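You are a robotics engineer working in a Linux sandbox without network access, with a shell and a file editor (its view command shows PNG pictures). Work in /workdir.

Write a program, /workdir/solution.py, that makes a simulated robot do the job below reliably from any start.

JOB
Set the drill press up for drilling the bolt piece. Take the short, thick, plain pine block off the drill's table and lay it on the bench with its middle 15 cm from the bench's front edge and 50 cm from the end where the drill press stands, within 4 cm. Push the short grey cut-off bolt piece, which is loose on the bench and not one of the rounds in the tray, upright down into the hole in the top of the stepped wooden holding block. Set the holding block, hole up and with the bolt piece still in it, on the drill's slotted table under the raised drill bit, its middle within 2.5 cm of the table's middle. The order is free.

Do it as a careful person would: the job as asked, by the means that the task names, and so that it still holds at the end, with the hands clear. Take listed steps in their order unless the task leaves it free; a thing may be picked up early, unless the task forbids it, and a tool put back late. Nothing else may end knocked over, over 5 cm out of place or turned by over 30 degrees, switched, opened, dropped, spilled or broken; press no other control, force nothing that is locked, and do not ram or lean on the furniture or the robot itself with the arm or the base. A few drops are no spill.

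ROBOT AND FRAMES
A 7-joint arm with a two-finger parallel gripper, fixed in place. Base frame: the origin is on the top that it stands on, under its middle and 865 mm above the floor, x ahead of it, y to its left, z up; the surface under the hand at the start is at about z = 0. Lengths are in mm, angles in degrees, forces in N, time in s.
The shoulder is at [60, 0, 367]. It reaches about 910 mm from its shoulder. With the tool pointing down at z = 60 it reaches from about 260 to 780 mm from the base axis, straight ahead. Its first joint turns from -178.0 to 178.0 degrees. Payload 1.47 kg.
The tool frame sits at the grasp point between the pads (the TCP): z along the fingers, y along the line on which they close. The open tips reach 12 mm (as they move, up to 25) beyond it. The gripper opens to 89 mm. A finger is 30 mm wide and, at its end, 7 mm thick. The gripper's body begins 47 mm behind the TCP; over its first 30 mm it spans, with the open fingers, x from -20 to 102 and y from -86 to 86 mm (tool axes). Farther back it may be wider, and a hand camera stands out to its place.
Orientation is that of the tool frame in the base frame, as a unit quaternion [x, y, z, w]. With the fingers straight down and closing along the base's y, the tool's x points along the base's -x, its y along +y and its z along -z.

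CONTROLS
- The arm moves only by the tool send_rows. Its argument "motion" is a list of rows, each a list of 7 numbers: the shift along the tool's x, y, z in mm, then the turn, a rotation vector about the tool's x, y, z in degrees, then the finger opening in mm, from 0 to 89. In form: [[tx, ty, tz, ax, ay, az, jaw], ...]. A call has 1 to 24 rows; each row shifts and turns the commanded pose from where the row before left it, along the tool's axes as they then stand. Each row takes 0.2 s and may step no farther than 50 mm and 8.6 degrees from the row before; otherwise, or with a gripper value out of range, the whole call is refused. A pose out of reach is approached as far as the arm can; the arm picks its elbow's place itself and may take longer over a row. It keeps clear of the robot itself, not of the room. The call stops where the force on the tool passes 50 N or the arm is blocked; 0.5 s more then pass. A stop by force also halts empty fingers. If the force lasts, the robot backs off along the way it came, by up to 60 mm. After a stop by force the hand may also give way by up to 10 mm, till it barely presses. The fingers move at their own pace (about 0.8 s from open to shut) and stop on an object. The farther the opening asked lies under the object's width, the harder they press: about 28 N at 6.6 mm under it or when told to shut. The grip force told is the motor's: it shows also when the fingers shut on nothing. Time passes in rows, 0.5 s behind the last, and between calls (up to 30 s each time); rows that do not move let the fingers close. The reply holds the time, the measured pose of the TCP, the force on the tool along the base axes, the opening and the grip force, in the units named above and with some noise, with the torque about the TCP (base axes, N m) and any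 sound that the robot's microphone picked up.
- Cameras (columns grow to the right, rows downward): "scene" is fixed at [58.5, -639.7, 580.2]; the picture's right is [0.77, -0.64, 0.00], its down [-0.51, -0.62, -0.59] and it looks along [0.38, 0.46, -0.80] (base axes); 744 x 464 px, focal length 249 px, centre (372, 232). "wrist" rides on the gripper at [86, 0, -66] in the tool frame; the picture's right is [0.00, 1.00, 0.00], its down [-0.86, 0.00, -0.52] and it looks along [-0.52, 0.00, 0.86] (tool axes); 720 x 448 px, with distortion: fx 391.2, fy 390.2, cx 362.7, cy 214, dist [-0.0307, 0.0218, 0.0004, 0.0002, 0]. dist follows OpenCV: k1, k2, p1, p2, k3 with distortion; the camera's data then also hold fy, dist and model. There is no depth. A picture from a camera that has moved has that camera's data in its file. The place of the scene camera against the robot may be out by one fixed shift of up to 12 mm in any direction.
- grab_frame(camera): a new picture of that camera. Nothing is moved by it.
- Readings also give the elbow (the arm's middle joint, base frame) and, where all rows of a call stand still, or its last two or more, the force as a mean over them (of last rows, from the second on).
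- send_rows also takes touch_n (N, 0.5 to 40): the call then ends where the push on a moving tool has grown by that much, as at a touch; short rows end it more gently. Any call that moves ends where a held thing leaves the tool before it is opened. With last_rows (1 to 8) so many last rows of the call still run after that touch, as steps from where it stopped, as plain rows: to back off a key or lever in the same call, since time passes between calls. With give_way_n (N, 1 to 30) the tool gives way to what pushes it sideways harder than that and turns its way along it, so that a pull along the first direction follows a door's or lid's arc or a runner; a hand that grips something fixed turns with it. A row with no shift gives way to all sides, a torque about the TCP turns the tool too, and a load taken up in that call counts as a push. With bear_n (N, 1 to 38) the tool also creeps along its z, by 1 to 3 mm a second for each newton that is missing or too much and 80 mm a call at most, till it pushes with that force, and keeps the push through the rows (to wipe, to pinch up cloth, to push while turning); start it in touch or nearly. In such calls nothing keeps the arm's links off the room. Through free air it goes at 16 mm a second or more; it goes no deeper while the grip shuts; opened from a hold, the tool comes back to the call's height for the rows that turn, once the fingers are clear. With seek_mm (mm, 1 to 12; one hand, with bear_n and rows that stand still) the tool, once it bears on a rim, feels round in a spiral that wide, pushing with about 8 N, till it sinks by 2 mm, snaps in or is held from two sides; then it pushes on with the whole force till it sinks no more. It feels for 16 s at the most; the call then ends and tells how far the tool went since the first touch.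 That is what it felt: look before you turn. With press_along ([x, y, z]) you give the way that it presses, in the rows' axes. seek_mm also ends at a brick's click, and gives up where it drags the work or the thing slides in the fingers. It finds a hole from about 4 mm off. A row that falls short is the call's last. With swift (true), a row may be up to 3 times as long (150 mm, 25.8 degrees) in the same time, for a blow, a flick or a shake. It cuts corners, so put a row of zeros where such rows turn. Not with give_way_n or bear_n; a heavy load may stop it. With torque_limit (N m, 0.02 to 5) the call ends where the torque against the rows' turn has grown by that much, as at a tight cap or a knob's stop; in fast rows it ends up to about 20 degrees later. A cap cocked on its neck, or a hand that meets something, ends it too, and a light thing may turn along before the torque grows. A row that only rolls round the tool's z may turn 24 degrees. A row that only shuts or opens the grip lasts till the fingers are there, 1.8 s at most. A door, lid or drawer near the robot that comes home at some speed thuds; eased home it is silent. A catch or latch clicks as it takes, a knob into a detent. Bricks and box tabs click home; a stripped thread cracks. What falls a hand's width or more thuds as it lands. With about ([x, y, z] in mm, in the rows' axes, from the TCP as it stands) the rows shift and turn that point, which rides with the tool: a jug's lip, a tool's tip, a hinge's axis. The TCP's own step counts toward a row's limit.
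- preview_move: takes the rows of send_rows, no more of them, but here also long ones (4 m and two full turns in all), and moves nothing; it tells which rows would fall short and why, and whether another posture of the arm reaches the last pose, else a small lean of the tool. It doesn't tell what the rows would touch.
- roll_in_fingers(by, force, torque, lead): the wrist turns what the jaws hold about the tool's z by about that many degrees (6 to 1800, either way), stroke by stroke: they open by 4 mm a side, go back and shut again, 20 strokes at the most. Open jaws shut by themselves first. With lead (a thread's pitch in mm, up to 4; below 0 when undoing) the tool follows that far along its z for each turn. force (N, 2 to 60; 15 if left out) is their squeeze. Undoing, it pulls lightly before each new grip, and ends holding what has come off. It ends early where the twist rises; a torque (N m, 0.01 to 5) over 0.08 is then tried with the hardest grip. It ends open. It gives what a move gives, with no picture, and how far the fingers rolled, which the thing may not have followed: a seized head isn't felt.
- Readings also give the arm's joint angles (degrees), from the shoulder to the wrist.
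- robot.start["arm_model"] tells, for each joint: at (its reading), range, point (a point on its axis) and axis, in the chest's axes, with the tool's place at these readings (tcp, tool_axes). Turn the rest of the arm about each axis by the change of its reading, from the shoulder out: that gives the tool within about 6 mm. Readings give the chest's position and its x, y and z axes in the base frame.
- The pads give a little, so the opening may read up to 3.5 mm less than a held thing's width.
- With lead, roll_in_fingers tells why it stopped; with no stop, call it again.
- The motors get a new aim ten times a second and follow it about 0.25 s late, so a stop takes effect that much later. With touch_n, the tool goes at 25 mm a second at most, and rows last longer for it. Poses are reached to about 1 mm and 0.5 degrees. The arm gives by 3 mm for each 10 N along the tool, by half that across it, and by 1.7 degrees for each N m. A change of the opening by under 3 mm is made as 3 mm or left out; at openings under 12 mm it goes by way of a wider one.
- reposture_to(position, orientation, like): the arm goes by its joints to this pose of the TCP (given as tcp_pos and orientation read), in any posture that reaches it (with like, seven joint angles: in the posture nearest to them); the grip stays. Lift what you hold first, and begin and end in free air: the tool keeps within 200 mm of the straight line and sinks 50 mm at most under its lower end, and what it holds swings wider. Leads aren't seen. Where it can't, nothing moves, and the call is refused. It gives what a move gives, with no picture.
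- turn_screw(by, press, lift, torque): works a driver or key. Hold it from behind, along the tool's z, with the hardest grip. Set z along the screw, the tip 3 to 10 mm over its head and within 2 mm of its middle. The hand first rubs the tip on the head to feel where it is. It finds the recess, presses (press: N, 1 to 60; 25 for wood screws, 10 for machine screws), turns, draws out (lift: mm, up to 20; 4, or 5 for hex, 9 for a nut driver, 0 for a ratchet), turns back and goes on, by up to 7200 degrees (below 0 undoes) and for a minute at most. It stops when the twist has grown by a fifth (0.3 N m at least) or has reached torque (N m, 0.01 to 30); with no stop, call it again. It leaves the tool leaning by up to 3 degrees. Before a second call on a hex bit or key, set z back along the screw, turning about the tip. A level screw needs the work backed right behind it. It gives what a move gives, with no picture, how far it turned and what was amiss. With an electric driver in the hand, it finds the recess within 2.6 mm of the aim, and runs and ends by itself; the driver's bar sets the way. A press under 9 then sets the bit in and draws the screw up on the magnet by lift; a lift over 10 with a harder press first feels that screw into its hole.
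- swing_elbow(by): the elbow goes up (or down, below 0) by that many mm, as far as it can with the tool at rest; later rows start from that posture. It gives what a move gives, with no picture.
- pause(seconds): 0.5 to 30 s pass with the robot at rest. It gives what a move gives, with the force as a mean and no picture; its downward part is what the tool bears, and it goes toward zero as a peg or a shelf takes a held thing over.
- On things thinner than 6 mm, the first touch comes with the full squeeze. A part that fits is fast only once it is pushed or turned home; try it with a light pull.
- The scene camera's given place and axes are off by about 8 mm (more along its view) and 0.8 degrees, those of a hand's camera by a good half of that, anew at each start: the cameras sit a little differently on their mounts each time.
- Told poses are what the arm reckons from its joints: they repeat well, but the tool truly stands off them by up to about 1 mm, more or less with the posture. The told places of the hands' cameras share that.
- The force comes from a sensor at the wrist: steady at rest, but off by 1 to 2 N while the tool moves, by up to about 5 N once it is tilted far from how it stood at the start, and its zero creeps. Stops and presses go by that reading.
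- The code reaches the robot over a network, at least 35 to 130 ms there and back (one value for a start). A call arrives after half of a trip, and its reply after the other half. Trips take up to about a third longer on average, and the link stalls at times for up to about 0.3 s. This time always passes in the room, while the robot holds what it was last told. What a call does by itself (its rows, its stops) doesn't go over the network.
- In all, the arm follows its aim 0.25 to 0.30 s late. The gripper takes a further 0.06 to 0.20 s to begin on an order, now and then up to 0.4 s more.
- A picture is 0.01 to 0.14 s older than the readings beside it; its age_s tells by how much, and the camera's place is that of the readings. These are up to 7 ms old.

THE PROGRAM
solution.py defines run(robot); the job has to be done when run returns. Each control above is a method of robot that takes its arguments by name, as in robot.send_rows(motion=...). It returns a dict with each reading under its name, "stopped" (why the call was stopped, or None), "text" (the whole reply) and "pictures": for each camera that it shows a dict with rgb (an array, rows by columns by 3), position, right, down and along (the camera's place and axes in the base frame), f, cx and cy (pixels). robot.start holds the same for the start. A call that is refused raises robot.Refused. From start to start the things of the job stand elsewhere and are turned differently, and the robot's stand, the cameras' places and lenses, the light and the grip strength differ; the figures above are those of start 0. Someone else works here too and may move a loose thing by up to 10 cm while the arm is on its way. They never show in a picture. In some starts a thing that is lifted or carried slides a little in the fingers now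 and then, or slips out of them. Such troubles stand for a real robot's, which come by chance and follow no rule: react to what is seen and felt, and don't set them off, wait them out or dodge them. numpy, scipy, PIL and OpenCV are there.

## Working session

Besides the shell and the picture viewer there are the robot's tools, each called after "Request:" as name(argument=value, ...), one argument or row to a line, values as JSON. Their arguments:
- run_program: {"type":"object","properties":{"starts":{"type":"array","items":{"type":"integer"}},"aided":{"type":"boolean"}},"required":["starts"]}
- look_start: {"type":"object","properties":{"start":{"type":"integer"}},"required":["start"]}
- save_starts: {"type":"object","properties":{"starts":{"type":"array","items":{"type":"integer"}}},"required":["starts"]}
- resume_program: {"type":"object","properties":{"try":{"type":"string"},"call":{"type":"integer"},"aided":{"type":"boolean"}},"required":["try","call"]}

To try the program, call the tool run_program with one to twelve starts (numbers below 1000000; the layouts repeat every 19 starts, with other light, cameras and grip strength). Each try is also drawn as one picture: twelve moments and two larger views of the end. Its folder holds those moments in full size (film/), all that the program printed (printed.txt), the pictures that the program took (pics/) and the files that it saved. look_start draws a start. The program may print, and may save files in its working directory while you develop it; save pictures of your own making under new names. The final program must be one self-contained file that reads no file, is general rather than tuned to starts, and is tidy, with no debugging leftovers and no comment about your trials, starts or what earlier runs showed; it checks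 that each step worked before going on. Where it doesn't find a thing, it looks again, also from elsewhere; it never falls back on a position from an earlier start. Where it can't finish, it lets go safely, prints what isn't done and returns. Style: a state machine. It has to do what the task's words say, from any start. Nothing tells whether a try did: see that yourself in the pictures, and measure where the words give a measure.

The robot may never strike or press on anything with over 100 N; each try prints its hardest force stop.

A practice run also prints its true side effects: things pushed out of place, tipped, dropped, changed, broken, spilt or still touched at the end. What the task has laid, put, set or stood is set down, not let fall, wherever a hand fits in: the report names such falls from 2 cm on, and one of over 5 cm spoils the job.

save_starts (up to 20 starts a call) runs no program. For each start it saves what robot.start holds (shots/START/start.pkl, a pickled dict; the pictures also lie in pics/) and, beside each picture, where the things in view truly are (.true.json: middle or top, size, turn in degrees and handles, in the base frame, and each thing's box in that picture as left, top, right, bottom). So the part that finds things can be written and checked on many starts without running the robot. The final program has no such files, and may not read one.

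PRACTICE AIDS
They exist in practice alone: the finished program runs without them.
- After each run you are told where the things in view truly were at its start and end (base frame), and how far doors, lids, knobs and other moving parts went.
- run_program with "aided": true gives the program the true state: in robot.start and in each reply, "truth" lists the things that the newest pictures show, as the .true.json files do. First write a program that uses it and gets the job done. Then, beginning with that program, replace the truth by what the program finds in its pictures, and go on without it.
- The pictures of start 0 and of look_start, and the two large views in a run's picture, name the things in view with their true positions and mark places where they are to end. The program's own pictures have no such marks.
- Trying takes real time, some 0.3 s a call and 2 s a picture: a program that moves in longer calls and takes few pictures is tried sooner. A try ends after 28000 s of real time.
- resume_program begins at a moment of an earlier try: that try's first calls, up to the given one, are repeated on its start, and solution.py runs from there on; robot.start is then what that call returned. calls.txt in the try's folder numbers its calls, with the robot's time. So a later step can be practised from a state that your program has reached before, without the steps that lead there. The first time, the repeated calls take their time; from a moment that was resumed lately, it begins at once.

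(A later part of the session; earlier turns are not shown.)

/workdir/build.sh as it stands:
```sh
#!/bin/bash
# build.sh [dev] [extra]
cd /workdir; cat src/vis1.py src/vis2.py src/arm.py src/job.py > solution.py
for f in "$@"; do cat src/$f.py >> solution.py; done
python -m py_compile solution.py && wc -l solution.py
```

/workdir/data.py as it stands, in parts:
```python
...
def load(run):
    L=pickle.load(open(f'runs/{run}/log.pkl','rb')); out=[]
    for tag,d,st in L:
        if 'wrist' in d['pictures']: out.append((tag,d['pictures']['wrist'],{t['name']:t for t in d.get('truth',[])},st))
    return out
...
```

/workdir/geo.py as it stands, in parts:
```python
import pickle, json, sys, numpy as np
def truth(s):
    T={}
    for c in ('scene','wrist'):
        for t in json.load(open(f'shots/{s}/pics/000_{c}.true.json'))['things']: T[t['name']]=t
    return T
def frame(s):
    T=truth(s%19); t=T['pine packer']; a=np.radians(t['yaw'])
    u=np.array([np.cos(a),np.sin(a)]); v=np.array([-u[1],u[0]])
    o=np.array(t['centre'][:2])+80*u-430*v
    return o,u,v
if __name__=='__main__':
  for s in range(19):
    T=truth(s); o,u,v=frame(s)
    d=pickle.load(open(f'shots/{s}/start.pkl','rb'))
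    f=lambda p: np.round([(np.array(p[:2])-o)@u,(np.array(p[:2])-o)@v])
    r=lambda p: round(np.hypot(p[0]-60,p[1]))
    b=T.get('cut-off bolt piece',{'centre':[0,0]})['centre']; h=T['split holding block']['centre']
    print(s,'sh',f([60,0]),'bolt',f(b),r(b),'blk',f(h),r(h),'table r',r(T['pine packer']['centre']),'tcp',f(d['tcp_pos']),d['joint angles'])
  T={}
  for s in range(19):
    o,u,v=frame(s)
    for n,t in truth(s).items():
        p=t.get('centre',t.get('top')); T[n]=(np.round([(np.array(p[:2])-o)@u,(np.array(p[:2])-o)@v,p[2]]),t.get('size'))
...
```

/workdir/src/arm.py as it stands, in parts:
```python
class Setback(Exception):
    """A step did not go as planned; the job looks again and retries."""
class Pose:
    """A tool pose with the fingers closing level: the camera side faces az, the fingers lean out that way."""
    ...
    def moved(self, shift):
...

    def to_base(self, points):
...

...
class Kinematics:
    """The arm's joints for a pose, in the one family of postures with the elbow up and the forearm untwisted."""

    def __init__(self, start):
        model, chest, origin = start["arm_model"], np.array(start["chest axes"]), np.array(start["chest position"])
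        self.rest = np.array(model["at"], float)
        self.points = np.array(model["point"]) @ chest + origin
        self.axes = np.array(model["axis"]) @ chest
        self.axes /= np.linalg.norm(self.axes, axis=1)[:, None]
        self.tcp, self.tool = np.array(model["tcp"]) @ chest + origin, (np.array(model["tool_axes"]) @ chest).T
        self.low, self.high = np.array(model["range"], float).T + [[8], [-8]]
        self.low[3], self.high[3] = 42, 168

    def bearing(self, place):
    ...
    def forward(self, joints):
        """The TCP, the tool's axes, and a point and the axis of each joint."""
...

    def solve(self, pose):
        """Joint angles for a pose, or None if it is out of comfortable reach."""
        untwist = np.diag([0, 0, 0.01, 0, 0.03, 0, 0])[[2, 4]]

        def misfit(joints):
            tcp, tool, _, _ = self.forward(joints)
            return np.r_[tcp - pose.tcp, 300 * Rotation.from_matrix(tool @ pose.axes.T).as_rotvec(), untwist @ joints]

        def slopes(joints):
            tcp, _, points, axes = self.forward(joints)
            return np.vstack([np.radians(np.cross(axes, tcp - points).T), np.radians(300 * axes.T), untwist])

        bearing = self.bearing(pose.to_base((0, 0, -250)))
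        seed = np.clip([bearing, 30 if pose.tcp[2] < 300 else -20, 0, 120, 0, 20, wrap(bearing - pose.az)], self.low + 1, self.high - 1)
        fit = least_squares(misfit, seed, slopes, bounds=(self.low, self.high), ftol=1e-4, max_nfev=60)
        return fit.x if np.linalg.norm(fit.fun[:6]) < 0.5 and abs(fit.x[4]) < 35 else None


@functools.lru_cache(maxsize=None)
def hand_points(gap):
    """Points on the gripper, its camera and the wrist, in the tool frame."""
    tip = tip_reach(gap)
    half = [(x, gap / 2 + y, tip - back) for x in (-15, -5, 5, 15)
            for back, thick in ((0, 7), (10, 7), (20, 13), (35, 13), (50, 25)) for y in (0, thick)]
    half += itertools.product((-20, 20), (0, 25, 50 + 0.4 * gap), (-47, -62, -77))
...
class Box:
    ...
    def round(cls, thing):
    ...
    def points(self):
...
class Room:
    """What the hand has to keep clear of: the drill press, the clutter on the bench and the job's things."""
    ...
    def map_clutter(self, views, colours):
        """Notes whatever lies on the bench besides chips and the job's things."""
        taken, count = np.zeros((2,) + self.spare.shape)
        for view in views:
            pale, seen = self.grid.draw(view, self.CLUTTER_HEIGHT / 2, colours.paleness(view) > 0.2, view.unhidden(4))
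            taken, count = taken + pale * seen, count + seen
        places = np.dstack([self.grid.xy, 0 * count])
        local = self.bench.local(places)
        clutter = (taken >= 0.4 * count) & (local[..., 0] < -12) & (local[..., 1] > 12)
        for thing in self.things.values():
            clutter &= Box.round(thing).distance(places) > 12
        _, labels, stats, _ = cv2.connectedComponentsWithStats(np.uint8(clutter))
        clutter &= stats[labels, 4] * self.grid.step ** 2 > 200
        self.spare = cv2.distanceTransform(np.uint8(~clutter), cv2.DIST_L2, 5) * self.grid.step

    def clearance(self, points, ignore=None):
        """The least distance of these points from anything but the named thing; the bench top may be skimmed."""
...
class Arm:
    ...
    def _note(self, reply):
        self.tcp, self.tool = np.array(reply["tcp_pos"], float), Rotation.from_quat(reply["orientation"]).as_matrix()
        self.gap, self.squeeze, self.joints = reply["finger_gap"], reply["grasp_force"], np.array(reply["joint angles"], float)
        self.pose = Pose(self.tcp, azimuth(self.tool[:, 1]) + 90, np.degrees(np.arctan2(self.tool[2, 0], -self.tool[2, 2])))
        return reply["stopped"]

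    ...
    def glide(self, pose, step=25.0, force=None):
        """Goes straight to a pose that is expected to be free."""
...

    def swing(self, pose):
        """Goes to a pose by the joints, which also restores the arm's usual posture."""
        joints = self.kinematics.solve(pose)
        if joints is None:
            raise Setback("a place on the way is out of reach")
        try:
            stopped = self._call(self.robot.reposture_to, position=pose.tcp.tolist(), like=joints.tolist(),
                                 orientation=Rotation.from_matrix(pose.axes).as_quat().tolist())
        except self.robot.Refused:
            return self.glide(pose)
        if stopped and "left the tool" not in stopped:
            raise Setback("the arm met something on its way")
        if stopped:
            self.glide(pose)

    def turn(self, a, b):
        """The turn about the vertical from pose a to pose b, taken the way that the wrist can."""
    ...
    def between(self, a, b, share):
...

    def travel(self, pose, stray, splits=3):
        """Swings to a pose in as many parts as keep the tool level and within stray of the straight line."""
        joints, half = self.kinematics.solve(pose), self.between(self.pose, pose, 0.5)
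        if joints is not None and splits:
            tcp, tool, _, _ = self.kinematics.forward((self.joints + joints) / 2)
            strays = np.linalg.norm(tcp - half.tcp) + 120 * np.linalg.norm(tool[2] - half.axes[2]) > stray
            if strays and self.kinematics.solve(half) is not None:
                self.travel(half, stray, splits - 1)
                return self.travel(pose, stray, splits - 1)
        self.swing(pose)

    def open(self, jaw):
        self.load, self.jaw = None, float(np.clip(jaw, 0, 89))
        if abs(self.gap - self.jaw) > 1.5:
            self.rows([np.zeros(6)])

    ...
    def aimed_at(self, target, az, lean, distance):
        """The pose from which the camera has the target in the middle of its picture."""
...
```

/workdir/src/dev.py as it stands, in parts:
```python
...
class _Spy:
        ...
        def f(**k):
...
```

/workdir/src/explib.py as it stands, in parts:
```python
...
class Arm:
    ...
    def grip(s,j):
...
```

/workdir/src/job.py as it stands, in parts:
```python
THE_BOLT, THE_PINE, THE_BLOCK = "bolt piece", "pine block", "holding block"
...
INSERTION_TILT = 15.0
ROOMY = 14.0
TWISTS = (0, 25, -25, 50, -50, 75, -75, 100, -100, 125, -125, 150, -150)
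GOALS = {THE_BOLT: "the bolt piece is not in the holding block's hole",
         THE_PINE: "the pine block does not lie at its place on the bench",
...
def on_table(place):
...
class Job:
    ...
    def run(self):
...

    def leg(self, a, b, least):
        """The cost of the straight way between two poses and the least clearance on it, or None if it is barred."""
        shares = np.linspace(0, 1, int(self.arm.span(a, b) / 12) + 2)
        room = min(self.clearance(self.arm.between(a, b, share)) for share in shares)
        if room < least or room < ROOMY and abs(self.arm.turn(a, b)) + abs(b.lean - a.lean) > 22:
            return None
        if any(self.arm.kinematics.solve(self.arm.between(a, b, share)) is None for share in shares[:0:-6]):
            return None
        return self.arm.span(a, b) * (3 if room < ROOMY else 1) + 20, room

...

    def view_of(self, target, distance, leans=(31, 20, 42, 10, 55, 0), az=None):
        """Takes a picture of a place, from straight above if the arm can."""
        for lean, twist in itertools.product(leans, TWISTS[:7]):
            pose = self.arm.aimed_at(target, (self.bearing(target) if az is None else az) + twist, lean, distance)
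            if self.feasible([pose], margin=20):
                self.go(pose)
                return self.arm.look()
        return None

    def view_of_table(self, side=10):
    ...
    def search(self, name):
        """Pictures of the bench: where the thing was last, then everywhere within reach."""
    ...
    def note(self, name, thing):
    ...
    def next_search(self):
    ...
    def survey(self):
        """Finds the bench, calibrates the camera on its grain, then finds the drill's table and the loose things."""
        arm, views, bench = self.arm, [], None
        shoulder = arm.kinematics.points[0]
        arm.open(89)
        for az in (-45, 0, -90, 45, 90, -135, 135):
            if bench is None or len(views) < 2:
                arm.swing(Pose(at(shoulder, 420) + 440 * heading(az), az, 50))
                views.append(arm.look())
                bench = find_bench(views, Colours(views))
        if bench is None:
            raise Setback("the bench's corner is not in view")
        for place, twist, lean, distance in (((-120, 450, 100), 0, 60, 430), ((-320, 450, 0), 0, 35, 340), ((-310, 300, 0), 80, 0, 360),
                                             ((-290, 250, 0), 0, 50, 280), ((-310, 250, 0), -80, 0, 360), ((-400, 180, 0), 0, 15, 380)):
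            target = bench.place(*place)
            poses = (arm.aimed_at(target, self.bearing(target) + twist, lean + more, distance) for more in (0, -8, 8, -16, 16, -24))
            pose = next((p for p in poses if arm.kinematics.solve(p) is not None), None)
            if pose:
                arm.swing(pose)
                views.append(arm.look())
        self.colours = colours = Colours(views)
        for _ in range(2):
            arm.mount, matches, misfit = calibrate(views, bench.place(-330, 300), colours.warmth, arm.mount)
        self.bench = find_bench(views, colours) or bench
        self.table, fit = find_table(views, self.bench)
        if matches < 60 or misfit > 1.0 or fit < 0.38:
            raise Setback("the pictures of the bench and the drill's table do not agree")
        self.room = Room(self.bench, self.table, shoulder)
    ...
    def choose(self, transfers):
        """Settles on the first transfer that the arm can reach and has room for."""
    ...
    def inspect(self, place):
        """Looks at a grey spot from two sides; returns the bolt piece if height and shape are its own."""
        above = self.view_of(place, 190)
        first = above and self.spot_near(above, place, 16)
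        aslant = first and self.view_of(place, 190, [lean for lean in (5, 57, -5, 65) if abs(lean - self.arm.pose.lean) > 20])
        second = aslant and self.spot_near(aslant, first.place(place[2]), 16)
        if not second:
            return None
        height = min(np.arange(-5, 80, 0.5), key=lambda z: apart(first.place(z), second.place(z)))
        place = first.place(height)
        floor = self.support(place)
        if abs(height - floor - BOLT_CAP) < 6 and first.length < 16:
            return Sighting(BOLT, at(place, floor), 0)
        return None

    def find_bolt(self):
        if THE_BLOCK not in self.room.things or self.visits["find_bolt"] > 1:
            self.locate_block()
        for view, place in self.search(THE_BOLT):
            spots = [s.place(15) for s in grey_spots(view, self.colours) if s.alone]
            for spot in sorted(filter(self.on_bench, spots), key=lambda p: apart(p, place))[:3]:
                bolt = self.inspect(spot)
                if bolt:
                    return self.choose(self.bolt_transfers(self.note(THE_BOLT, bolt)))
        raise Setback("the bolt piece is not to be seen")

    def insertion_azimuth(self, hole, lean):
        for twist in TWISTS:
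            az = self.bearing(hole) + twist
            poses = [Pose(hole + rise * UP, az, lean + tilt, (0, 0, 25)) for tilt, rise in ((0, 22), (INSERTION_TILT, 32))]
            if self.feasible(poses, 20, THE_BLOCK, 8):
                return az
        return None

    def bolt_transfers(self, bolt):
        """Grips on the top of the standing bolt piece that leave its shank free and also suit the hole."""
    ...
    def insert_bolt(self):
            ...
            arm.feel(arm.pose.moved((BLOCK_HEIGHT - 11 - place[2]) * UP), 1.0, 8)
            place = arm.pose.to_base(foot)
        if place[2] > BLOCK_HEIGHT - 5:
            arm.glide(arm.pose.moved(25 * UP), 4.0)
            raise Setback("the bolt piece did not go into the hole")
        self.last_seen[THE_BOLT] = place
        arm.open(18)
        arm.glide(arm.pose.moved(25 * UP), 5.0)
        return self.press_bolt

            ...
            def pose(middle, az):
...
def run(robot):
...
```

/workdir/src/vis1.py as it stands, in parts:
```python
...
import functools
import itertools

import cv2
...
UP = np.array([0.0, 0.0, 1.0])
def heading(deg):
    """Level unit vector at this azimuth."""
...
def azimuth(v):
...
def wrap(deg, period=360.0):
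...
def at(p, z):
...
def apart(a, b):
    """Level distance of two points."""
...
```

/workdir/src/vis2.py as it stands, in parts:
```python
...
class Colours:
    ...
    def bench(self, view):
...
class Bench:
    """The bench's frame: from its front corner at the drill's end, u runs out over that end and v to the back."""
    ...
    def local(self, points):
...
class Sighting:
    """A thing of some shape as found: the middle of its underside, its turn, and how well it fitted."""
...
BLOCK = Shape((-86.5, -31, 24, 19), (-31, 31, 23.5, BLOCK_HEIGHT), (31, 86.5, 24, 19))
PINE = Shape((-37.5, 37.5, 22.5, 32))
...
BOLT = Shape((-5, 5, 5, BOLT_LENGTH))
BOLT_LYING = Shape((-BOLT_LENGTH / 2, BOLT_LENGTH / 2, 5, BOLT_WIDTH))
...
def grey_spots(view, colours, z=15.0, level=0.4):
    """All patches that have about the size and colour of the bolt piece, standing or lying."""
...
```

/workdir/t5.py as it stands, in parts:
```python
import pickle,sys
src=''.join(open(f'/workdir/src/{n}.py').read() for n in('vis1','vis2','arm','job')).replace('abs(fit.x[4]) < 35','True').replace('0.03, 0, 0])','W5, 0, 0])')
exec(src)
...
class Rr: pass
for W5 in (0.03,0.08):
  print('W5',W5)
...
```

```bash
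cd /workdir && python - <<'EOF'
s=open('/workdir/src/arm.py').read()
a=s.index('        bearing = self.bearing(pose.to_base'); b=s.index('@functools')
s=s[:a]+'''        bearing = self.bearing(pose.to_base((0, 0, -250)))
        twist = wrap(pose.az - bearing)
        aside = 0.8 * pose.lean * np.sin(np.radians(twist))
        for elbow, stoop in ((aside, 50), (0, -20)):
            seed = np.clip([bearing - elbow, stoop, elbow, 120, 0, 0, -twist], self.low + 1, self.high - 1)
            fit = least_squares(misfit, seed, slopes, bounds=(self.low, self.high), method="dogbox", ftol=1e-3, max_nfev=40)
            if np.linalg.norm(fit.fun[:6]) < 0.5 and abs(fit.x[4]) < 40:
                return fit.x
        return None


'''+s[b:]
s=s.replace("0.03, 0, 0])","0.05, 0, 0])").replace("(local[..., 0] < -12) & (local[..., 1] > 12)","(local[..., 0] < -25) & (local[..., 1] > 25)")
open('/workdir/src/arm.py','w').write(s)
EOF
sed -i 's/for W5 in (0.03,0.08)/for W5 in (0.05,)/' t5.py; time python t5.py
cat > sim.py <<'EOF'
"""kinematic test bed: perfect perception, checks planning only"""
import pickle,sys,time
exec(''.join(open(f'/workdir/src/{n}.py').read() for n in('vis1','vis2','arm','job')))
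from geo import frame,truth
np.set_printoptions(precision=0,suppress=True,linewidth=200)
CL=np.load('clutter.npy')
class Fake:
    class Refused(Exception): pass
    def __init__(s,n):
        s.start=pickle.load(open(f'shots/{n}/start.pkl','rb')); s.p=np.array(s.start['tcp_pos']); s.R=Rotation.from_quat(s.start['orientation']); s.q=np.array(s.start['joint angles']); s.gap=89; s.n=0; s.stray=0; s.crept=0
    def rep(s,stop=None):
        s.n+=1; return dict(tcp_pos=s.p.copy(),orientation=s.R.as_quat(),finger_gap=s.gap,grasp_force=25,stopped=stop,force=[0,0,0],**{'joint angles':s.q})
    def pause(s,seconds): return s.rep()
    def reposture_to(s,position,orientation,like):
        A=s.job.arm; P,Q,_,_=A.kinematics.forward((s.q+like)/2); R=Rotation.from_quat(orientation)
        pts=hand_points(s.gap)
        if A.load: pts=np.r_[pts,A.load.points]; s.stray=max(s.stray,np.degrees(np.linalg.norm(Q[2]-(R.as_matrix()[2]+s.R.as_matrix()[2])/2)))
        if s.job.room:
            c=s.job.room.clearance(P+pts@Q.T)
            if c<7: print('   TIGHT swing',round(c),s.job.bench.local(P))
        s.p,s.R,s.q=np.array(position),R,np.array(like)
        if VERB: print('    swing',s.job.bench.local(s.p),s.q)
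        return s.rep()
    def send_rows(s,motion,about=(0,0,0),bear_n=0,**k):
        p0=s.p.copy()
        for r in motion:
            a=s.p+s.R.apply(np.add(about,r[:3])); s.R=s.R*Rotation.from_rotvec(r[3:6],degrees=True); s.p=a-s.R.apply(about)
            s.gap=r[6] if r[6]>0 or not s.job.transfer or s.job.cur=='press_bolt' else s.job.transfer.width
        q=s.job.arm.kinematics.solve(Pose(s.p,azimuth(s.R.as_matrix()[:,1])+90,np.degrees(np.arctan2(s.R.as_matrix()[2,0],-s.R.as_matrix()[2,2]))))
        if q is not None: s.q=q
        s.crept=max(s.crept,np.linalg.norm(s.p-p0) if k.get('touch_n')==12 else 0)
        if VERB: print('    rows',s.job.bench.local(s.p),q,k)
        return s.rep()
def find_hole(view,colours,near,reach): return near
class Sim(Job):
    cur=None
    def setup(self,n,things):
        o,u,v=frame(n); self.bench=b=Bench(at(o,0),azimuth(u)); self.table=b.place(-80,450,135); self.arm.robot.job=self
        self.T={k:Sighting(sh,b.place(*p),b.yaw+y) for k,(sh,p,y) in things.items()}; self.arm.look=lambda:1
    def survey(self):
        b=self.bench; t=b.place(-400,180); self.arm.swing(self.arm.aimed_at(t,self.bearing(t),15,380))
        self.room=R=Room(b,self.table,self.arm.kinematics.points[0]); l=b.local(np.dstack([R.grid.xy,0*R.spare]))
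        m=CL[np.clip((l[...,1]+100)/2,0,449).astype(int),np.clip((l[...,0]+900)/2,0,499).astype(int)]&(l[...,1]>25)
        R.spare=cv2.distanceTransform(np.uint8(~m),cv2.DIST_L2,5)*2
        for k in (THE_BOLT,THE_BLOCK): self.note(k,self.T[k])
        return self.next_search()
    def see(self,k):
        t=self.T[k]
        if on_table(t.middle): self.view_of_table()
        elif self.view_of(t.middle,330) is None: print('   no view',k)
        return self.note(k,t)
    def locate_block(self): return self.see(THE_BLOCK),1
    def locate_pine(self): return self.see(THE_PINE)
    def locate_bolt(self):
        t=self.see(THE_BOLT); p=t.middle+15*UP
        if not (self.view_of(p,190) and self.view_of(p,190,[l for l in ASLANT if abs(l-self.arm.pose.lean)>20])): raise Setback('no close view')
        return t
    def sight_again(self,n): return 0*UP
    def bolt_shows(self,*a): return True
    def lower(self,d,force=8):
        a=self.arm; z=a.pose.to_base(a.load.points)[:,2].min(); a.glide(a.pose.moved(((135 if z>130 else 0)-z)*UP))
    def release(self):
        a=self.arm; t=self.transfer; old=self.T[t.name]; m=a.pose.to_base(a.load.middle); sh=old.shape; yaw=old.yaw+a.pose.az-t.grip.az
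        if abs(a.pose.lean-t.grip.lean)>45: sh={BOLT_LYING:BOLT}.get(sh,PINE)
        self.T[t.name]=Sighting(sh,at(m,135 if m[2]>100 else 0),yaw); super().release()
    def press_bolt(self):
        self.cur='press_bolt'; r=super().press_bolt(); self.cur=None; return r
def layout(n):
    T=truth(n); o,u,v=frame(n); b=Bench(at(o,0),azimuth(u)); f=lambda k:b.local(T[k]['centre'])*[1,1,0]
    return {THE_BOLT:(BOLT,f('cut-off bolt piece') if n!=1 else np.array([-300,330,0.]),0),THE_BLOCK:(BLOCK,f('split holding block'),0),THE_PINE:(PINE,np.array([-80,430,135.]),0)}
VERB=False
def trial(n,things,label=''):
    global print
    import builtins; msgs=[]; print=(lambda *a:msgs.append(' '.join(map(str,a)))) if not VERB else builtins.print
    t=time.time(); r=Fake(n); j=Sim(r); j.setup(n,things); j.run(); print=builtins.print
    ok=len(j.done)==3
    if not ok or msgs or not label: print(n,label,'OK' if ok else 'FAIL','calls',r.n,'picks',j.visits['pick_up'],'tilt %.0f crept %.0f'%(r.stray,r.crept),'%.1fs'%(time.time()-t),sorted(set(msgs)),flush=True)
    return ok
if __name__=='__main__':
    VERB=len(sys.argv)==2
    for n in (map(int,sys.argv[1:]) if sys.argv[1:] else range(19)): trial(n,layout(n))
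EOF
python - <<'EOF'
s=open('/workdir/src/job.py').read()
a=s.index('    def find_bolt(self'); b=s.index('    def insertion_azimuth')
s=s[:a]+'''    def locate_bolt(self):
        for view, place in self.search(THE_BOLT):
            spots = [s.place(15) for s in grey_spots(view, self.colours) if s.alone]
            for spot in sorted(filter(self.on_bench, spots), key=lambda p: apart(p, place))[:3]:
                bolt = self.inspect(spot)
                if bolt:
                    return self.note(THE_BOLT, bolt)
        raise Setback("the bolt piece is not to be seen")

    def find_bolt(self):
        if THE_BLOCK not in self.room.things or self.visits["find_bolt"] > 1:
            self.locate_block()
        return self.choose(self.bolt_transfers(self.locate_bolt()))

'''+s[b:]
s=s.replace("(5, 57, -5, 65)","ASLANT").replace("ROOMY = 14.0\n","ROOMY = 14.0\nASLANT = (5, 57, -5, 65)\n")
open('/workdir/src/job.py','w').write(s)
EOF
python sim.py
```

```text
W5 0.05
18 blk -143,89,55,-1,-58 | -124,80,52,-3,-71 | -53,45,5,-2,-81 | -3,45,-29,5,-74 | 34,53,-54,2,-60 | 52,53,-64,1,-46 | 63,53,-70,1,-32
18 in  63,53,-70,1,-32 | 55,52,-66,1,-33 | 46,52,-62,1,-33 | 39,52,-59,1,-32 | 32,52,-55,1,-31 | 25,53,-51,1,-29 | 18,55,-48,1,-27
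18 p+  44,60,-62,1,-40 | -28,37,0,0,-70 | -121,74,62,-1,-48 | -149,68,63,0,-8 | -158,60,62,0,25 | -152,52,55,0,50 | -136,45,40,1,67
18 p-  44,60,-62,1,-40 | 60,68,-67,0,-26 | 69,68,-66,0,-9 | 73,65,-65,0,6 | 72,61,-62,0,18 | 65,56,-58,0,26 | 54,53,-54,0,30
5 blk -96,64,38,-4,-62 | -55,49,7,-1,-66 | -20,46,-18,2,-62 | 10,50,-40,3,-54 | 27,53,-52,2,-44 | 38,53,-58,1,-34 | 45,54,-62,1,-24
5 in  45,54,-62,1,-24 | 38,55,-58,1,-23 | 31,56,-55,0,-22 | 25,57,-51,0,-20 | 18,59,-48,0,-18 | 12,61,-45,0,-15 | 6,64,-42,0,-11
5 p+  31,62,-56,1,-28 | -18,41,-8,1,-54 | -97,66,59,-1,-46 | -123,72,64,0,-16 | -136,68,63,0,15 | -136,62,58,0,42 | -127,56,48,1,63
5 p-  31,62,-56,1,-28 | 45,69,-64,0,-16 | 53,70,-66,0,-2 | 57,69,-65,0,11 | 57,66,-62,0,24 | 52,63,-59,0,34 | 45,59,-55,0,41
15 blk -39,61,31,-3,-51 | -12,52,9,-1,-53 | 14,48,-11,1,-51 | 37,49,-29,2,-46 | 54,51,-41,1,-38 | 65,53,-48,1,-30 | 72,54,-53,0,-21
15 in  72,54,-53,0,-21 | 65,56,-49,0,-19 | 59,58,-46,0,-17 | 53,61,-43,0,-13 | 47,65,-40,0,-10 | 41,69,-37,0,-5 | 34,76,-34,0,1
15 p+  59,63,-48,1,-23 | 11,47,4,0,-44 | -47,67,57,-1,-34 | -69,73,64,0,-8 | -78,71,62,0,20 | -79,67,57,0,46 | -72,63,47,1,68
15 p-  59,63,-48,1,-23 | 74,70,-61,0,-14 | 83,72,-64,0,-1 | 87,72,-64,0,11 | 87,71,-62,0,24 | 84,68,-59,0,34 | 78,65,-56,0,43
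0  OK calls 91 picks 3 tilt 2 crept 56 2.3s []
1  OK calls 94 picks 3 tilt 2 crept 56 2.6s []
2  OK calls 91 picks 3 tilt 2 crept 56 2.4s []
3  OK calls 91 picks 3 tilt 2 crept 56 2.9s []
4  OK calls 97 picks 3 tilt 2 crept 56 2.9s []
5  OK calls 88 picks 3 tilt 2 crept 56 2.7s []
6  OK calls 93 picks 3 tilt 2 crept 56 2.5s []
7  OK calls 88 picks 3 tilt 2 crept 56 2.5s []
8  OK calls 97 picks 3 tilt 10 crept 56 3.2s ['   TIGHT swing 0 [-311.  145.   47.]']
9  OK calls 93 picks 3 tilt 2 crept 56 2.7s []
10  OK calls 89 picks 3 tilt 2 crept 56 2.6s []
11  OK calls 104 picks 3 tilt 9 crept 56 3.4s []
12  OK calls 100 picks 3 tilt 5 crept 56 3.0s []
13  OK calls 88 picks 3 tilt 2 crept 56 2.6s []
14  OK calls 92 picks 3 tilt 2 crept 56 2.4s []
15  OK calls 85 picks 3 tilt 2 crept 56 2.1s []
16  OK calls 83 picks 3 tilt 2 crept 56 1.9s []
17  OK calls 89 picks 3 tilt 2 crept 56 2.5s []
18  OK calls 96 picks 3 tilt 9 crept 56 3.0s []
real	0m0.725s
user	0m0.824s
sys	0m0.067s
```

```bash
cd /workdir && python - <<'EOF'
s=open('/workdir/src/arm.py').read()
a=s.index('            seed = np.clip('); b=s.index('        return None\n\n\n@functools')
s=s[:a]+'''            joints = np.array([bearing - elbow, stoop, elbow, 120, 0, 0, -twist], float)
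            for _ in range(30):
                error, slopes = misfit(joints)
                step = -np.linalg.solve(slopes.T @ slopes + 1e-5 * np.eye(7), slopes.T @ error)
                joints += step * min(1, 20 / np.abs(step).max())
                if np.abs(step).max() < 0.1:
                    break
            if np.linalg.norm(error[:6]) < 3 and np.all((self.low < joints) & (joints < self.high)):
                return joints
'''+s[b:]
a=s.index('        def misfit(joints)'); b=s.index('        bearing = self.bearing(pose.to_base')
s=s[:a]+'''        def misfit(joints):
            tcp, tool, points, axes = self.forward(joints)
            return (np.r_[tcp - pose.tcp, 300 * Rotation.from_matrix(tool @ pose.axes.T).as_rotvec(), untwist @ joints],
                    np.vstack([np.radians(np.cross(axes, tcp - points).T), np.radians(300 * axes.T), untwist]))

'''+s[b:]
s=s.replace('''        self.low, self.high = np.array(model["range"], float).T + [[8], [-8]]
        self.low[3], self.high[3] = 42, 168''','''        self.low, self.high = np.array(model["range"], float).T + [[7], [-7]]
        self.low[3:5], self.high[3:5] = (42, -40), (170, 40)''').replace("min(1, 20 / np.abs(step).max())","20 / max(20, np.abs(step).max())")
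open('/workdir/src/arm.py','w').write(s)
EOF
python t5.py | grep None; python sim.py; ./build.sh dev
```

```text
0  OK calls 91 picks 3 tilt 2 crept 56 1.7s []
1  OK calls 93 picks 3 tilt 2 crept 56 1.7s []
2  OK calls 93 picks 3 tilt 2 crept 56 1.8s []
3  OK calls 91 picks 3 tilt 2 crept 56 1.7s []
4  OK calls 97 picks 3 tilt 2 crept 56 2.0s []
5  OK calls 88 picks 3 tilt 2 crept 56 1.8s []
6  OK calls 93 picks 3 tilt 2 crept 56 1.9s []
7  OK calls 87 picks 3 tilt 2 crept 56 1.8s []
8  OK calls 97 picks 3 tilt 10 crept 56 2.2s ['   TIGHT swing 1 [-311.  145.   47.]']
9  OK calls 93 picks 3 tilt 2 crept 56 1.8s []
10  OK calls 89 picks 3 tilt 2 crept 56 1.7s []
11  OK calls 104 picks 3 tilt 9 crept 56 2.3s []
12  OK calls 100 picks 3 tilt 5 crept 56 1.8s []
13  OK calls 88 picks 3 tilt 2 crept 56 1.7s []
14  OK calls 92 picks 3 tilt 2 crept 56 1.7s []
15  OK calls 81 picks 3 tilt 2 crept 56 1.7s []
16  OK calls 83 picks 3 tilt 2 crept 56 1.6s []
17  OK calls 89 picks 3 tilt 2 crept 56 1.7s []
18  OK calls 99 picks 3 tilt 9 crept 56 2.0s []
1257 solution.py
```

```bash
cd /workdir && python sim.py 8 | tail -58 | cut -c1-110
```

```text
    swing [-250.  392.  186.] [ 28.  40. -46. 149.   3. -49.  33.]
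    swing [-286.  354.  171.] [-41.  32.  13. 156.  -2. -63.  -8.]
    swing [-322.  316.  157.] [-106.   60.   61.  164.   -2.  -54.  -66.]
    swing [-357.  278.  143.] [-134.   67.   65.  168.   -1.  -29.  -92.]
    swing [-393.  240.  128.] [-152.   62.   65.  166.   -1.   -2. -106.]
    swing [-429.  201.  114.] [-159.   56.   64.  160.   -0.   21. -117.]
    swing [-464.  163.  100.] [-158.   50.   59.  152.    0.   39. -128.]
    swing [-500.  125.   85.] [-150.   45.   50.  144.    1.   53. -140.]
    rows [-500.  125.   38.] [-141.   50.   41.  140.    1.   48. -143.] {'touch_n': 6}
    rows [-500.  125.   30.] [-139.   52.   39.  140.    1.   47. -144.] {}
    rows [-500.  125.   30.] [-139.   52.   39.  140.    1.   47. -144.] {}
    rows [-500.   79.   60.] [-143.   47.   42.  135.    1.   57. -144.] {'touch_n': 12}
    swing [-504.   88.  102.] [-160.   39.   57.  147.    1.   51. -137.]
    swing [-506.   93.  123.] [   8.  -37. -111.  152.   -1.   49. -131.]
    swing [-508.   97.  144.] [  -4.  -34.  -98.  157.    0.   48. -127.]
    swing [-512.  106.  187.] [ -32.  -35.  -67.  164.    2.   49. -117.]
    swing [-517.  115.  229.] [ -51.  -45.  -43.  168.    2.   55. -104.]
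    swing [-447.  115.  229.] [-25. -36. -57. 160.   2.  45. -96.]
    swing [-373.  116.  229.] [-16. -30. -54. 165.   1.  15. -54.]
    swing [-300.  118.  229.] [-55.  -7.  -0. 158.   0.  -2.  -0.]
    rows [-300.  118.  229.] [-55.  -7.  -0. 158.   0.  -2.  -0.] {}
    swing [-296.  116.  192.] [-78.   5.  22. 161.  -3. -23.  -2.]
    swing [-293.  114.  154.] [-78.  22.  20. 160.  -2. -44. -11.]
    swing [-289.  113.  117.] [-91.  42.  30. 156.  -3. -61. -26.]
    swing [-287.  112.   99.] [-104.   57.   40.  153.   -4.  -66.  -44.]
    swing [-285.  111.   80.] [-124.   83.   53.  151.   -3.  -66.  -76.]
    rows [-285.  111.   80.] [-124.   83.   53.  151.   -3.  -66.  -76.] {}
    rows [-285.  111.   40.] [-136.  106.   56.  146.   -2.  -64. -103.] {'touch_n': 8}
    rows [-285.  111.   40.] [-136.  106.   56.  146.   -2.  -64. -103.] {}
    rows [-285.  111.   40.] [-136.  106.   56.  146.   -2.  -64. -103.] {}
    rows [-285.  111.   80.] [-124.   83.   53.  151.   -3.  -66.  -76.] {}
   TIGHT swing 1 [-311.  145.   47.]
    swing [-287.  153.   95.] [-74.  53.  18. 152.  -7. -77. -20.]
    swing [-288.  196.  109.] [-43.  47.  -1. 154.   1. -78.   2.]
    swing [-290.  238.  124.] [ -4.  49. -29. 156.   5. -73.  28.]
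    swing [-292.  281.  138.] [ 28.  57. -51. 158.   3. -63.  53.]
    swing [-295.  365.  168.] [ 54.  57. -64. 157.   2. -43.  65.]
    swing [-298.  450.  197.] [ 69.  56. -71. 150.   1. -24.  68.]
    rows [-151.  450.  197.] [ 36.  55. -57. 125.   1. -23.  54.] {'touch_n': 6}
    rows [-151.  450.  175.] [ 35.  58. -56. 124.   1. -24.  57.] {}
    rows [-151.  450.  179.] [ 35.  58. -56. 124.   1. -24.  57.] {}
    rows [-103.  450.  179.] [ 25.  59. -52. 114.   1. -21.  53.] {'touch_n': 6}
    rows [-103.  450.  175.] [ 25.  59. -52. 113.   1. -22.  53.] {}
    rows [-103.  450.  175.] [ 25.  59. -52. 113.   1. -22.  53.] {}
    rows [-149.  450.  205.] [ 36.  53. -58. 124.   1. -22.  53.] {'touch_n': 12}
    swing [-199.  429.  276.] [ 40.  35. -60. 140.   2. -36.  34.]
    swing [-209.  411.  276.] [ 28.  25. -49. 144.   3. -38.  20.]
    swing [-219.  394.  277.] [  6.  15. -29. 147.   3. -38.   7.]
    swing [-229.  376.  278.] [-28.  10.   3. 150.  -0. -36.  -0.]
    swing [-239.  359.  279.] [-78.  10.  49. 152.  -4. -32.  -7.]
    swing [-249.  341.  280.] [-113.   16.   82.  154.   -2.  -27.  -19.]
    swing [-259.  323.  281.] [-129.   22.   94.  156.   -1.  -21.  -28.]
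    swing [-279.  288.  282.] [-148.   30.  106.  157.   -1.   -6.  -41.]
    swing [-309.  267.  276.] [-159.   35.  112.  161.   -1.    1.  -47.]
    swing [-339.  245.  269.] [  9. -38. -62. 164.   1.   9. -55.]
    swing [-398.  201.  256.] [-12. -45. -55. 168.   1.  26. -69.]
    swing [-517.  115.  229.] [ -51.  -45.  -43.  168.    2.   55. -104.]
8  OK calls 97 picks 3 tilt 10 crept 56 2.0s []
```

```bash
cd /workdir && python - <<'EOF'
s=open('/workdir/src/arm.py').read()
a=s.index('    def solve(self, pose)'); b=s.index('@functools')
s=s[:a]+'''    def settle(self, pose, joints, untwist=0.0):
        """Joint angles for a pose, near the given ones but drawn to untwisted links; None if there are none."""
        pull = untwist * np.diag([0, 0, 1.0, 0, 1.5, 0, 0])
        for _ in range(30):
            tcp, tool, points, axes = self.forward(joints)
            error = np.r_[tcp - pose.tcp, 300 * Rotation.from_matrix(tool @ pose.axes.T).as_rotvec(), pull @ joints]
            slopes = np.vstack([np.radians(np.cross(axes, tcp - points).T), np.radians(300 * axes.T), pull])
            step = -np.linalg.solve(slopes.T @ slopes + 1e-4 * np.eye(7), slopes.T @ error)
            joints = joints + step * 20 / max(20, np.abs(step).max())
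            if np.abs(step).max() < 0.2:
                break
        return joints if np.linalg.norm(error[:6]) < 4 and np.all((self.low < joints) & (joints < self.high)) else None

    def solve(self, pose):
        """The usual posture for a pose, or None if it is out of comfortable reach."""
        bearing = self.bearing(pose.to_base((0, 0, -250)))
        twist = wrap(pose.az - bearing)
        aside = 0.7 * pose.lean * np.sin(np.radians(twist))
        for elbow, stoop in ((aside, 50), (0, -20)):
            joints = self.settle(pose, np.array([bearing - elbow, stoop, elbow, 120, 0, 0, -twist], float), 0.01)
            if joints is not None and abs(joints[4]) < 70 and abs(joints[2]) < 80 and 42 < joints[3] < 168 and joints[5] > -88:
                return joints
        return None


'''+s[b:]
s=s.replace('''[[7], [-7]]
        self.low[3:5], self.high[3:5] = (42, -40), (170, 40)''','[[3], [-3]]')
s=s.replace('''"""The arm's joints for a pose, in the one family of postures with the elbow up and the forearm untwisted."""''','''"""The arm's joints for a pose. Its usual posture has the elbow up and the links little twisted."""''')
a=s.index('    def travel(self'); b=s.index('    def open(self')
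s=s[:a]+'''    def swings(self, a, from_joints, b, to_joints, stray, splits=4):
        """Joint moves, as (pose, joints), that keep the tool level and within stray of the straight way; or None."""
        def off(share):
            tcp, tool, _, _ = self.kinematics.forward(from_joints + share * (to_joints - from_joints))
            pose = self.between(a, b, share)
            return np.linalg.norm(tcp - pose.tcp) + 120 * np.linalg.norm(tool[2] - pose.axes[2])

        if max(map(off, (0.25, 0.5, 0.75))) < stray:
            return [(b, to_joints)]
        half = self.between(a, b, 0.5)
        joints = self.kinematics.settle(half, (from_joints + to_joints) / 2) if splits else None
        first = joints is not None and self.swings(a, from_joints, half, joints, stray, splits - 1)
        second = first and self.swings(half, joints, b, to_joints, stray, splits - 1)
        return first + second if second else None

'''+s[b:]
s=s.replace('''    def swing(self, pose):
        """Goes to a pose by the joints, which also restores the arm's usual posture."""
        joints = self.kinematics.solve(pose)
        if joints is None:
            raise Setback("a place on the way is out of reach")
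''','''    def swing(self, pose, joints):
        """Goes to a pose by the joints, or by rows where that is refused."""
''')
open('/workdir/src/arm.py','w').write(s)
s=open('/workdir/src/job.py').read()
a=s.index('    def leg(self'); b=s.index('    def view_of(self')
s=s[:a]+'''    def leg(self, a, joints, b, least):
        """The straight way between two poses: its cost, the joints at its end and its moves. None if it is barred."""
        arm, end = self.arm, self.arm.kinematics.solve(b)
        if end is None:
            return None
        span = arm.span(a, b)
        room = min(self.clearance(arm.between(a, b, share)) for share in np.linspace(0, 1, int(span / 12) + 2))
        if room >= ROOMY:
            moves = arm.swings(a, joints, b, end, min(room / 2, 20 if arm.load else 50))
            return moves and (span + 15 + 5 * len(moves), end, moves)
        if room >= least and abs(arm.turn(a, b)) + abs(b.lean - a.lean) < 22:
            return 3 * span + 20, end, [(b, None)]
        return None

    def route(self, start, goal):
        """The moves of the cheapest way through poses above the two ends and back from them."""
        arm, poses = self.arm, [goal]
        for end, other in ((start, goal), (goal, start)):
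            rises = {0, 25, 70, max(0, round(other.tcp[2] - end.tcp[2] + 10))}
            backs = [0 * UP, -50 * self.bench.u, -110 * self.bench.u, -110 * self.bench.v, 70 * self.bench.u]
            poses += [end.moved(rise * UP + back) for rise in rises for back in backs if rise or back.any()]
            poses += [Pose(end.tcp + 60 * UP, end.az, lean) for lean in (0, 30) if not arm.load]
        half = arm.between(start, goal, 0.5)
        poses += [Pose(half.tcp + 30 * UP + out * heading(self.bearing(half.tcp)), az, half.lean)
                  for out in (-80, 80, 160) for az in (start.az, half.az, goal.az)]
        least = min(5.0, self.clearance(start) - 2, self.clearance(goal) - 2)
        order, reached = itertools.count(), set()
        queue = [(0.0, next(order), 0.0, None, start, arm.joints, [])]
        while queue:
            _, _, cost, unchecked_from, pose, joints, moves = heapq.heappop(queue)
            if pose in reached:
                continue
            if unchecked_from:
                leg = self.leg(unchecked_from, joints, pose, least)
                if leg:
                    cost += leg[0]
                    heapq.heappush(queue, (cost + arm.span(pose, goal), next(order), cost, None, pose, leg[1], moves + leg[2]))
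            elif pose is goal:
                return moves
            else:
                reached.add(pose)
                for onward in poses:
                    guess = cost + arm.span(pose, onward) + arm.span(onward, goal) + (20 if onward is goal else 40)
                    heapq.heappush(queue, (guess, next(order), cost, pose, onward, joints, moves))
        raise Setback("there is no clear way")

    def go(self, goal):
        """Goes to a pose: briskly where there is room, and elsewhere slowly enough to stop at a touch."""
        for pose, joints in self.route(self.arm.pose, goal):
            if joints is None:
                self.arm.glide(pose, 10.0, 12)
            else:
                self.arm.swing(pose, joints)

'''+s[b:]
s=s.replace('''                arm.swing(Pose(at(shoulder, 420) + 440 * heading(az), az, 50))
''','''                pose = Pose(at(shoulder, 420) + 440 * heading(az), az, 50)
                arm.swing(pose, arm.kinematics.solve(pose))
''').replace("                arm.swing(pose)\n","                arm.swing(pose, arm.kinematics.solve(pose))\n")
open('/workdir/src/job.py','w').write(s)
s=open('/workdir/src/vis1.py').read().replace("import itertools\n","import heapq\nimport itertools\n",1)
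open('/workdir/src/vis1.py','w').write(s)
s=open('/workdir/sim.py').read().replace("self.arm.swing(self.arm.aimed_at(t,self.bearing(t),15,380))","p=self.arm.aimed_at(t,self.bearing(t),15,380); self.arm.swing(p,self.arm.kinematics.solve(p))")
open('/workdir/sim.py','w').write(s)
EOF
python sim.py; python sim.py 8 | tail -45 | cut -c1-80 | grep swing; ./build.sh dev
```

```text
0  OK calls 89 picks 3 tilt 1 crept 56 2.3s []
1  OK calls 95 picks 3 tilt 1 crept 56 2.7s []
2  OK calls 91 picks 3 tilt 3 crept 56 2.3s []
3  OK calls 92 picks 3 tilt 1 crept 56 2.2s []
4  OK calls 95 picks 3 tilt 2 crept 56 2.3s []
5  OK calls 89 picks 3 tilt 1 crept 56 2.2s []
6  OK calls 91 picks 3 tilt 3 crept 56 2.2s []
7  OK calls 86 picks 3 tilt 1 crept 56 2.3s []
8  OK calls 94 picks 3 tilt 2 crept 56 2.4s []
9  OK calls 90 picks 3 tilt 2 crept 56 3.0s []
10  OK calls 89 picks 3 tilt 1 crept 56 2.3s []
11  OK calls 107 picks 3 tilt 1 crept 56 2.6s []
12  OK calls 92 picks 3 tilt 1 crept 56 2.3s []
13  OK calls 89 picks 3 tilt 1 crept 56 2.2s []
14  OK calls 87 picks 3 tilt 1 crept 56 2.3s []
15  OK calls 83 picks 3 tilt 1 crept 56 2.3s []
16  OK calls 83 picks 3 tilt 1 crept 56 2.1s []
17  OK calls 88 picks 3 tilt 1 crept 56 2.4s []
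18  OK calls 95 picks 3 tilt 2 crept 56 2.4s []
    swing [-440.  194.  123.] [-143.   43.   61.  147.   12.   46. -134.]
    swing [-500.  125.   85.] [-135.   36.   40.  144.   16.   54. -152.]
    swing [-504.   88.  102.] [-116.   21.   19.  145.   32.   58. -162.]
    swing [-508.   97.  144.] [ -97.    3.    2.  154.   40.   60. -159.]
    swing [-512.  106.  187.] [ -79.  -16.  -15.  162.   34.   58. -143.]
    swing [-517.  115.  229.] [ -64.  -38.  -28.  168.   16.   57. -115.]
    swing [-408.  116.  229.] [-42. -31. -27. 169.  29.  21. -76.]
    swing [-354.  117.  229.] [-29. -20. -27. 165.  29.   4. -50.]
    swing [-300.  118.  229.] [-55.  -7.  -0. 158.   0.  -2.  -0.]
    swing [-296.  116.  192.] [-60.   5.   2. 161.  -9. -23.   3.]
    swing [-293.  114.  154.] [-62.  21.   2. 160.  -9. -44.  -1.]
    swing [-289.  113.  117.] [-65.  38.   2. 155. -12. -63.  -5.]
    swing [-285.  111.   80.] [-67.  54.   2. 148. -17. -76.  -9.]
    swing [-287.  153.   95.] [-49.  51.  -6. 151.  -8. -79.   1.]
    swing [-288.  196.  109.] [-30.  49. -14. 154.  -1. -78.  12.]
    swing [-292.  281.  138.] [  9.  45. -31. 157.  12. -66.  30.]
    swing [-295.  365.  168.] [ 45.  46. -51. 156.  18. -45.  44.]
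    swing [-298.  450.  197.] [ 68.  53. -67. 150.  11. -24.  58.]
    swing [-174.  440.  240.] [ 28.  38. -43. 131.  23. -31.  18.]
    swing [-186.  434.  258.] [ 22.  30. -35. 135.  26. -36.   8.]
    swing [-199.  429.  276.] [ 13.  24. -25. 138.  27. -40.  -0.]
    swing [-239.  359.  279.] [ -9.   8.  -8. 150.  26. -33. -11.]
    swing [-279.  288.  282.] [-42.  -8.  11. 161.   5. -19.  -1.]
    swing [-309.  267.  276.] [ -2. -18. -33. 166.  10. -16. -21.]
    swing [-339.  245.  269.] [ -1. -28. -37. 169.  28.  -8. -48.]
    swing [-398.  201.  256.] [-28. -39. -27. 172.  35.  18. -77.]
    swing [-517.  115.  229.] [ -64.  -38.  -28.  168.   16.   57. -115.]
1265 solution.py
```

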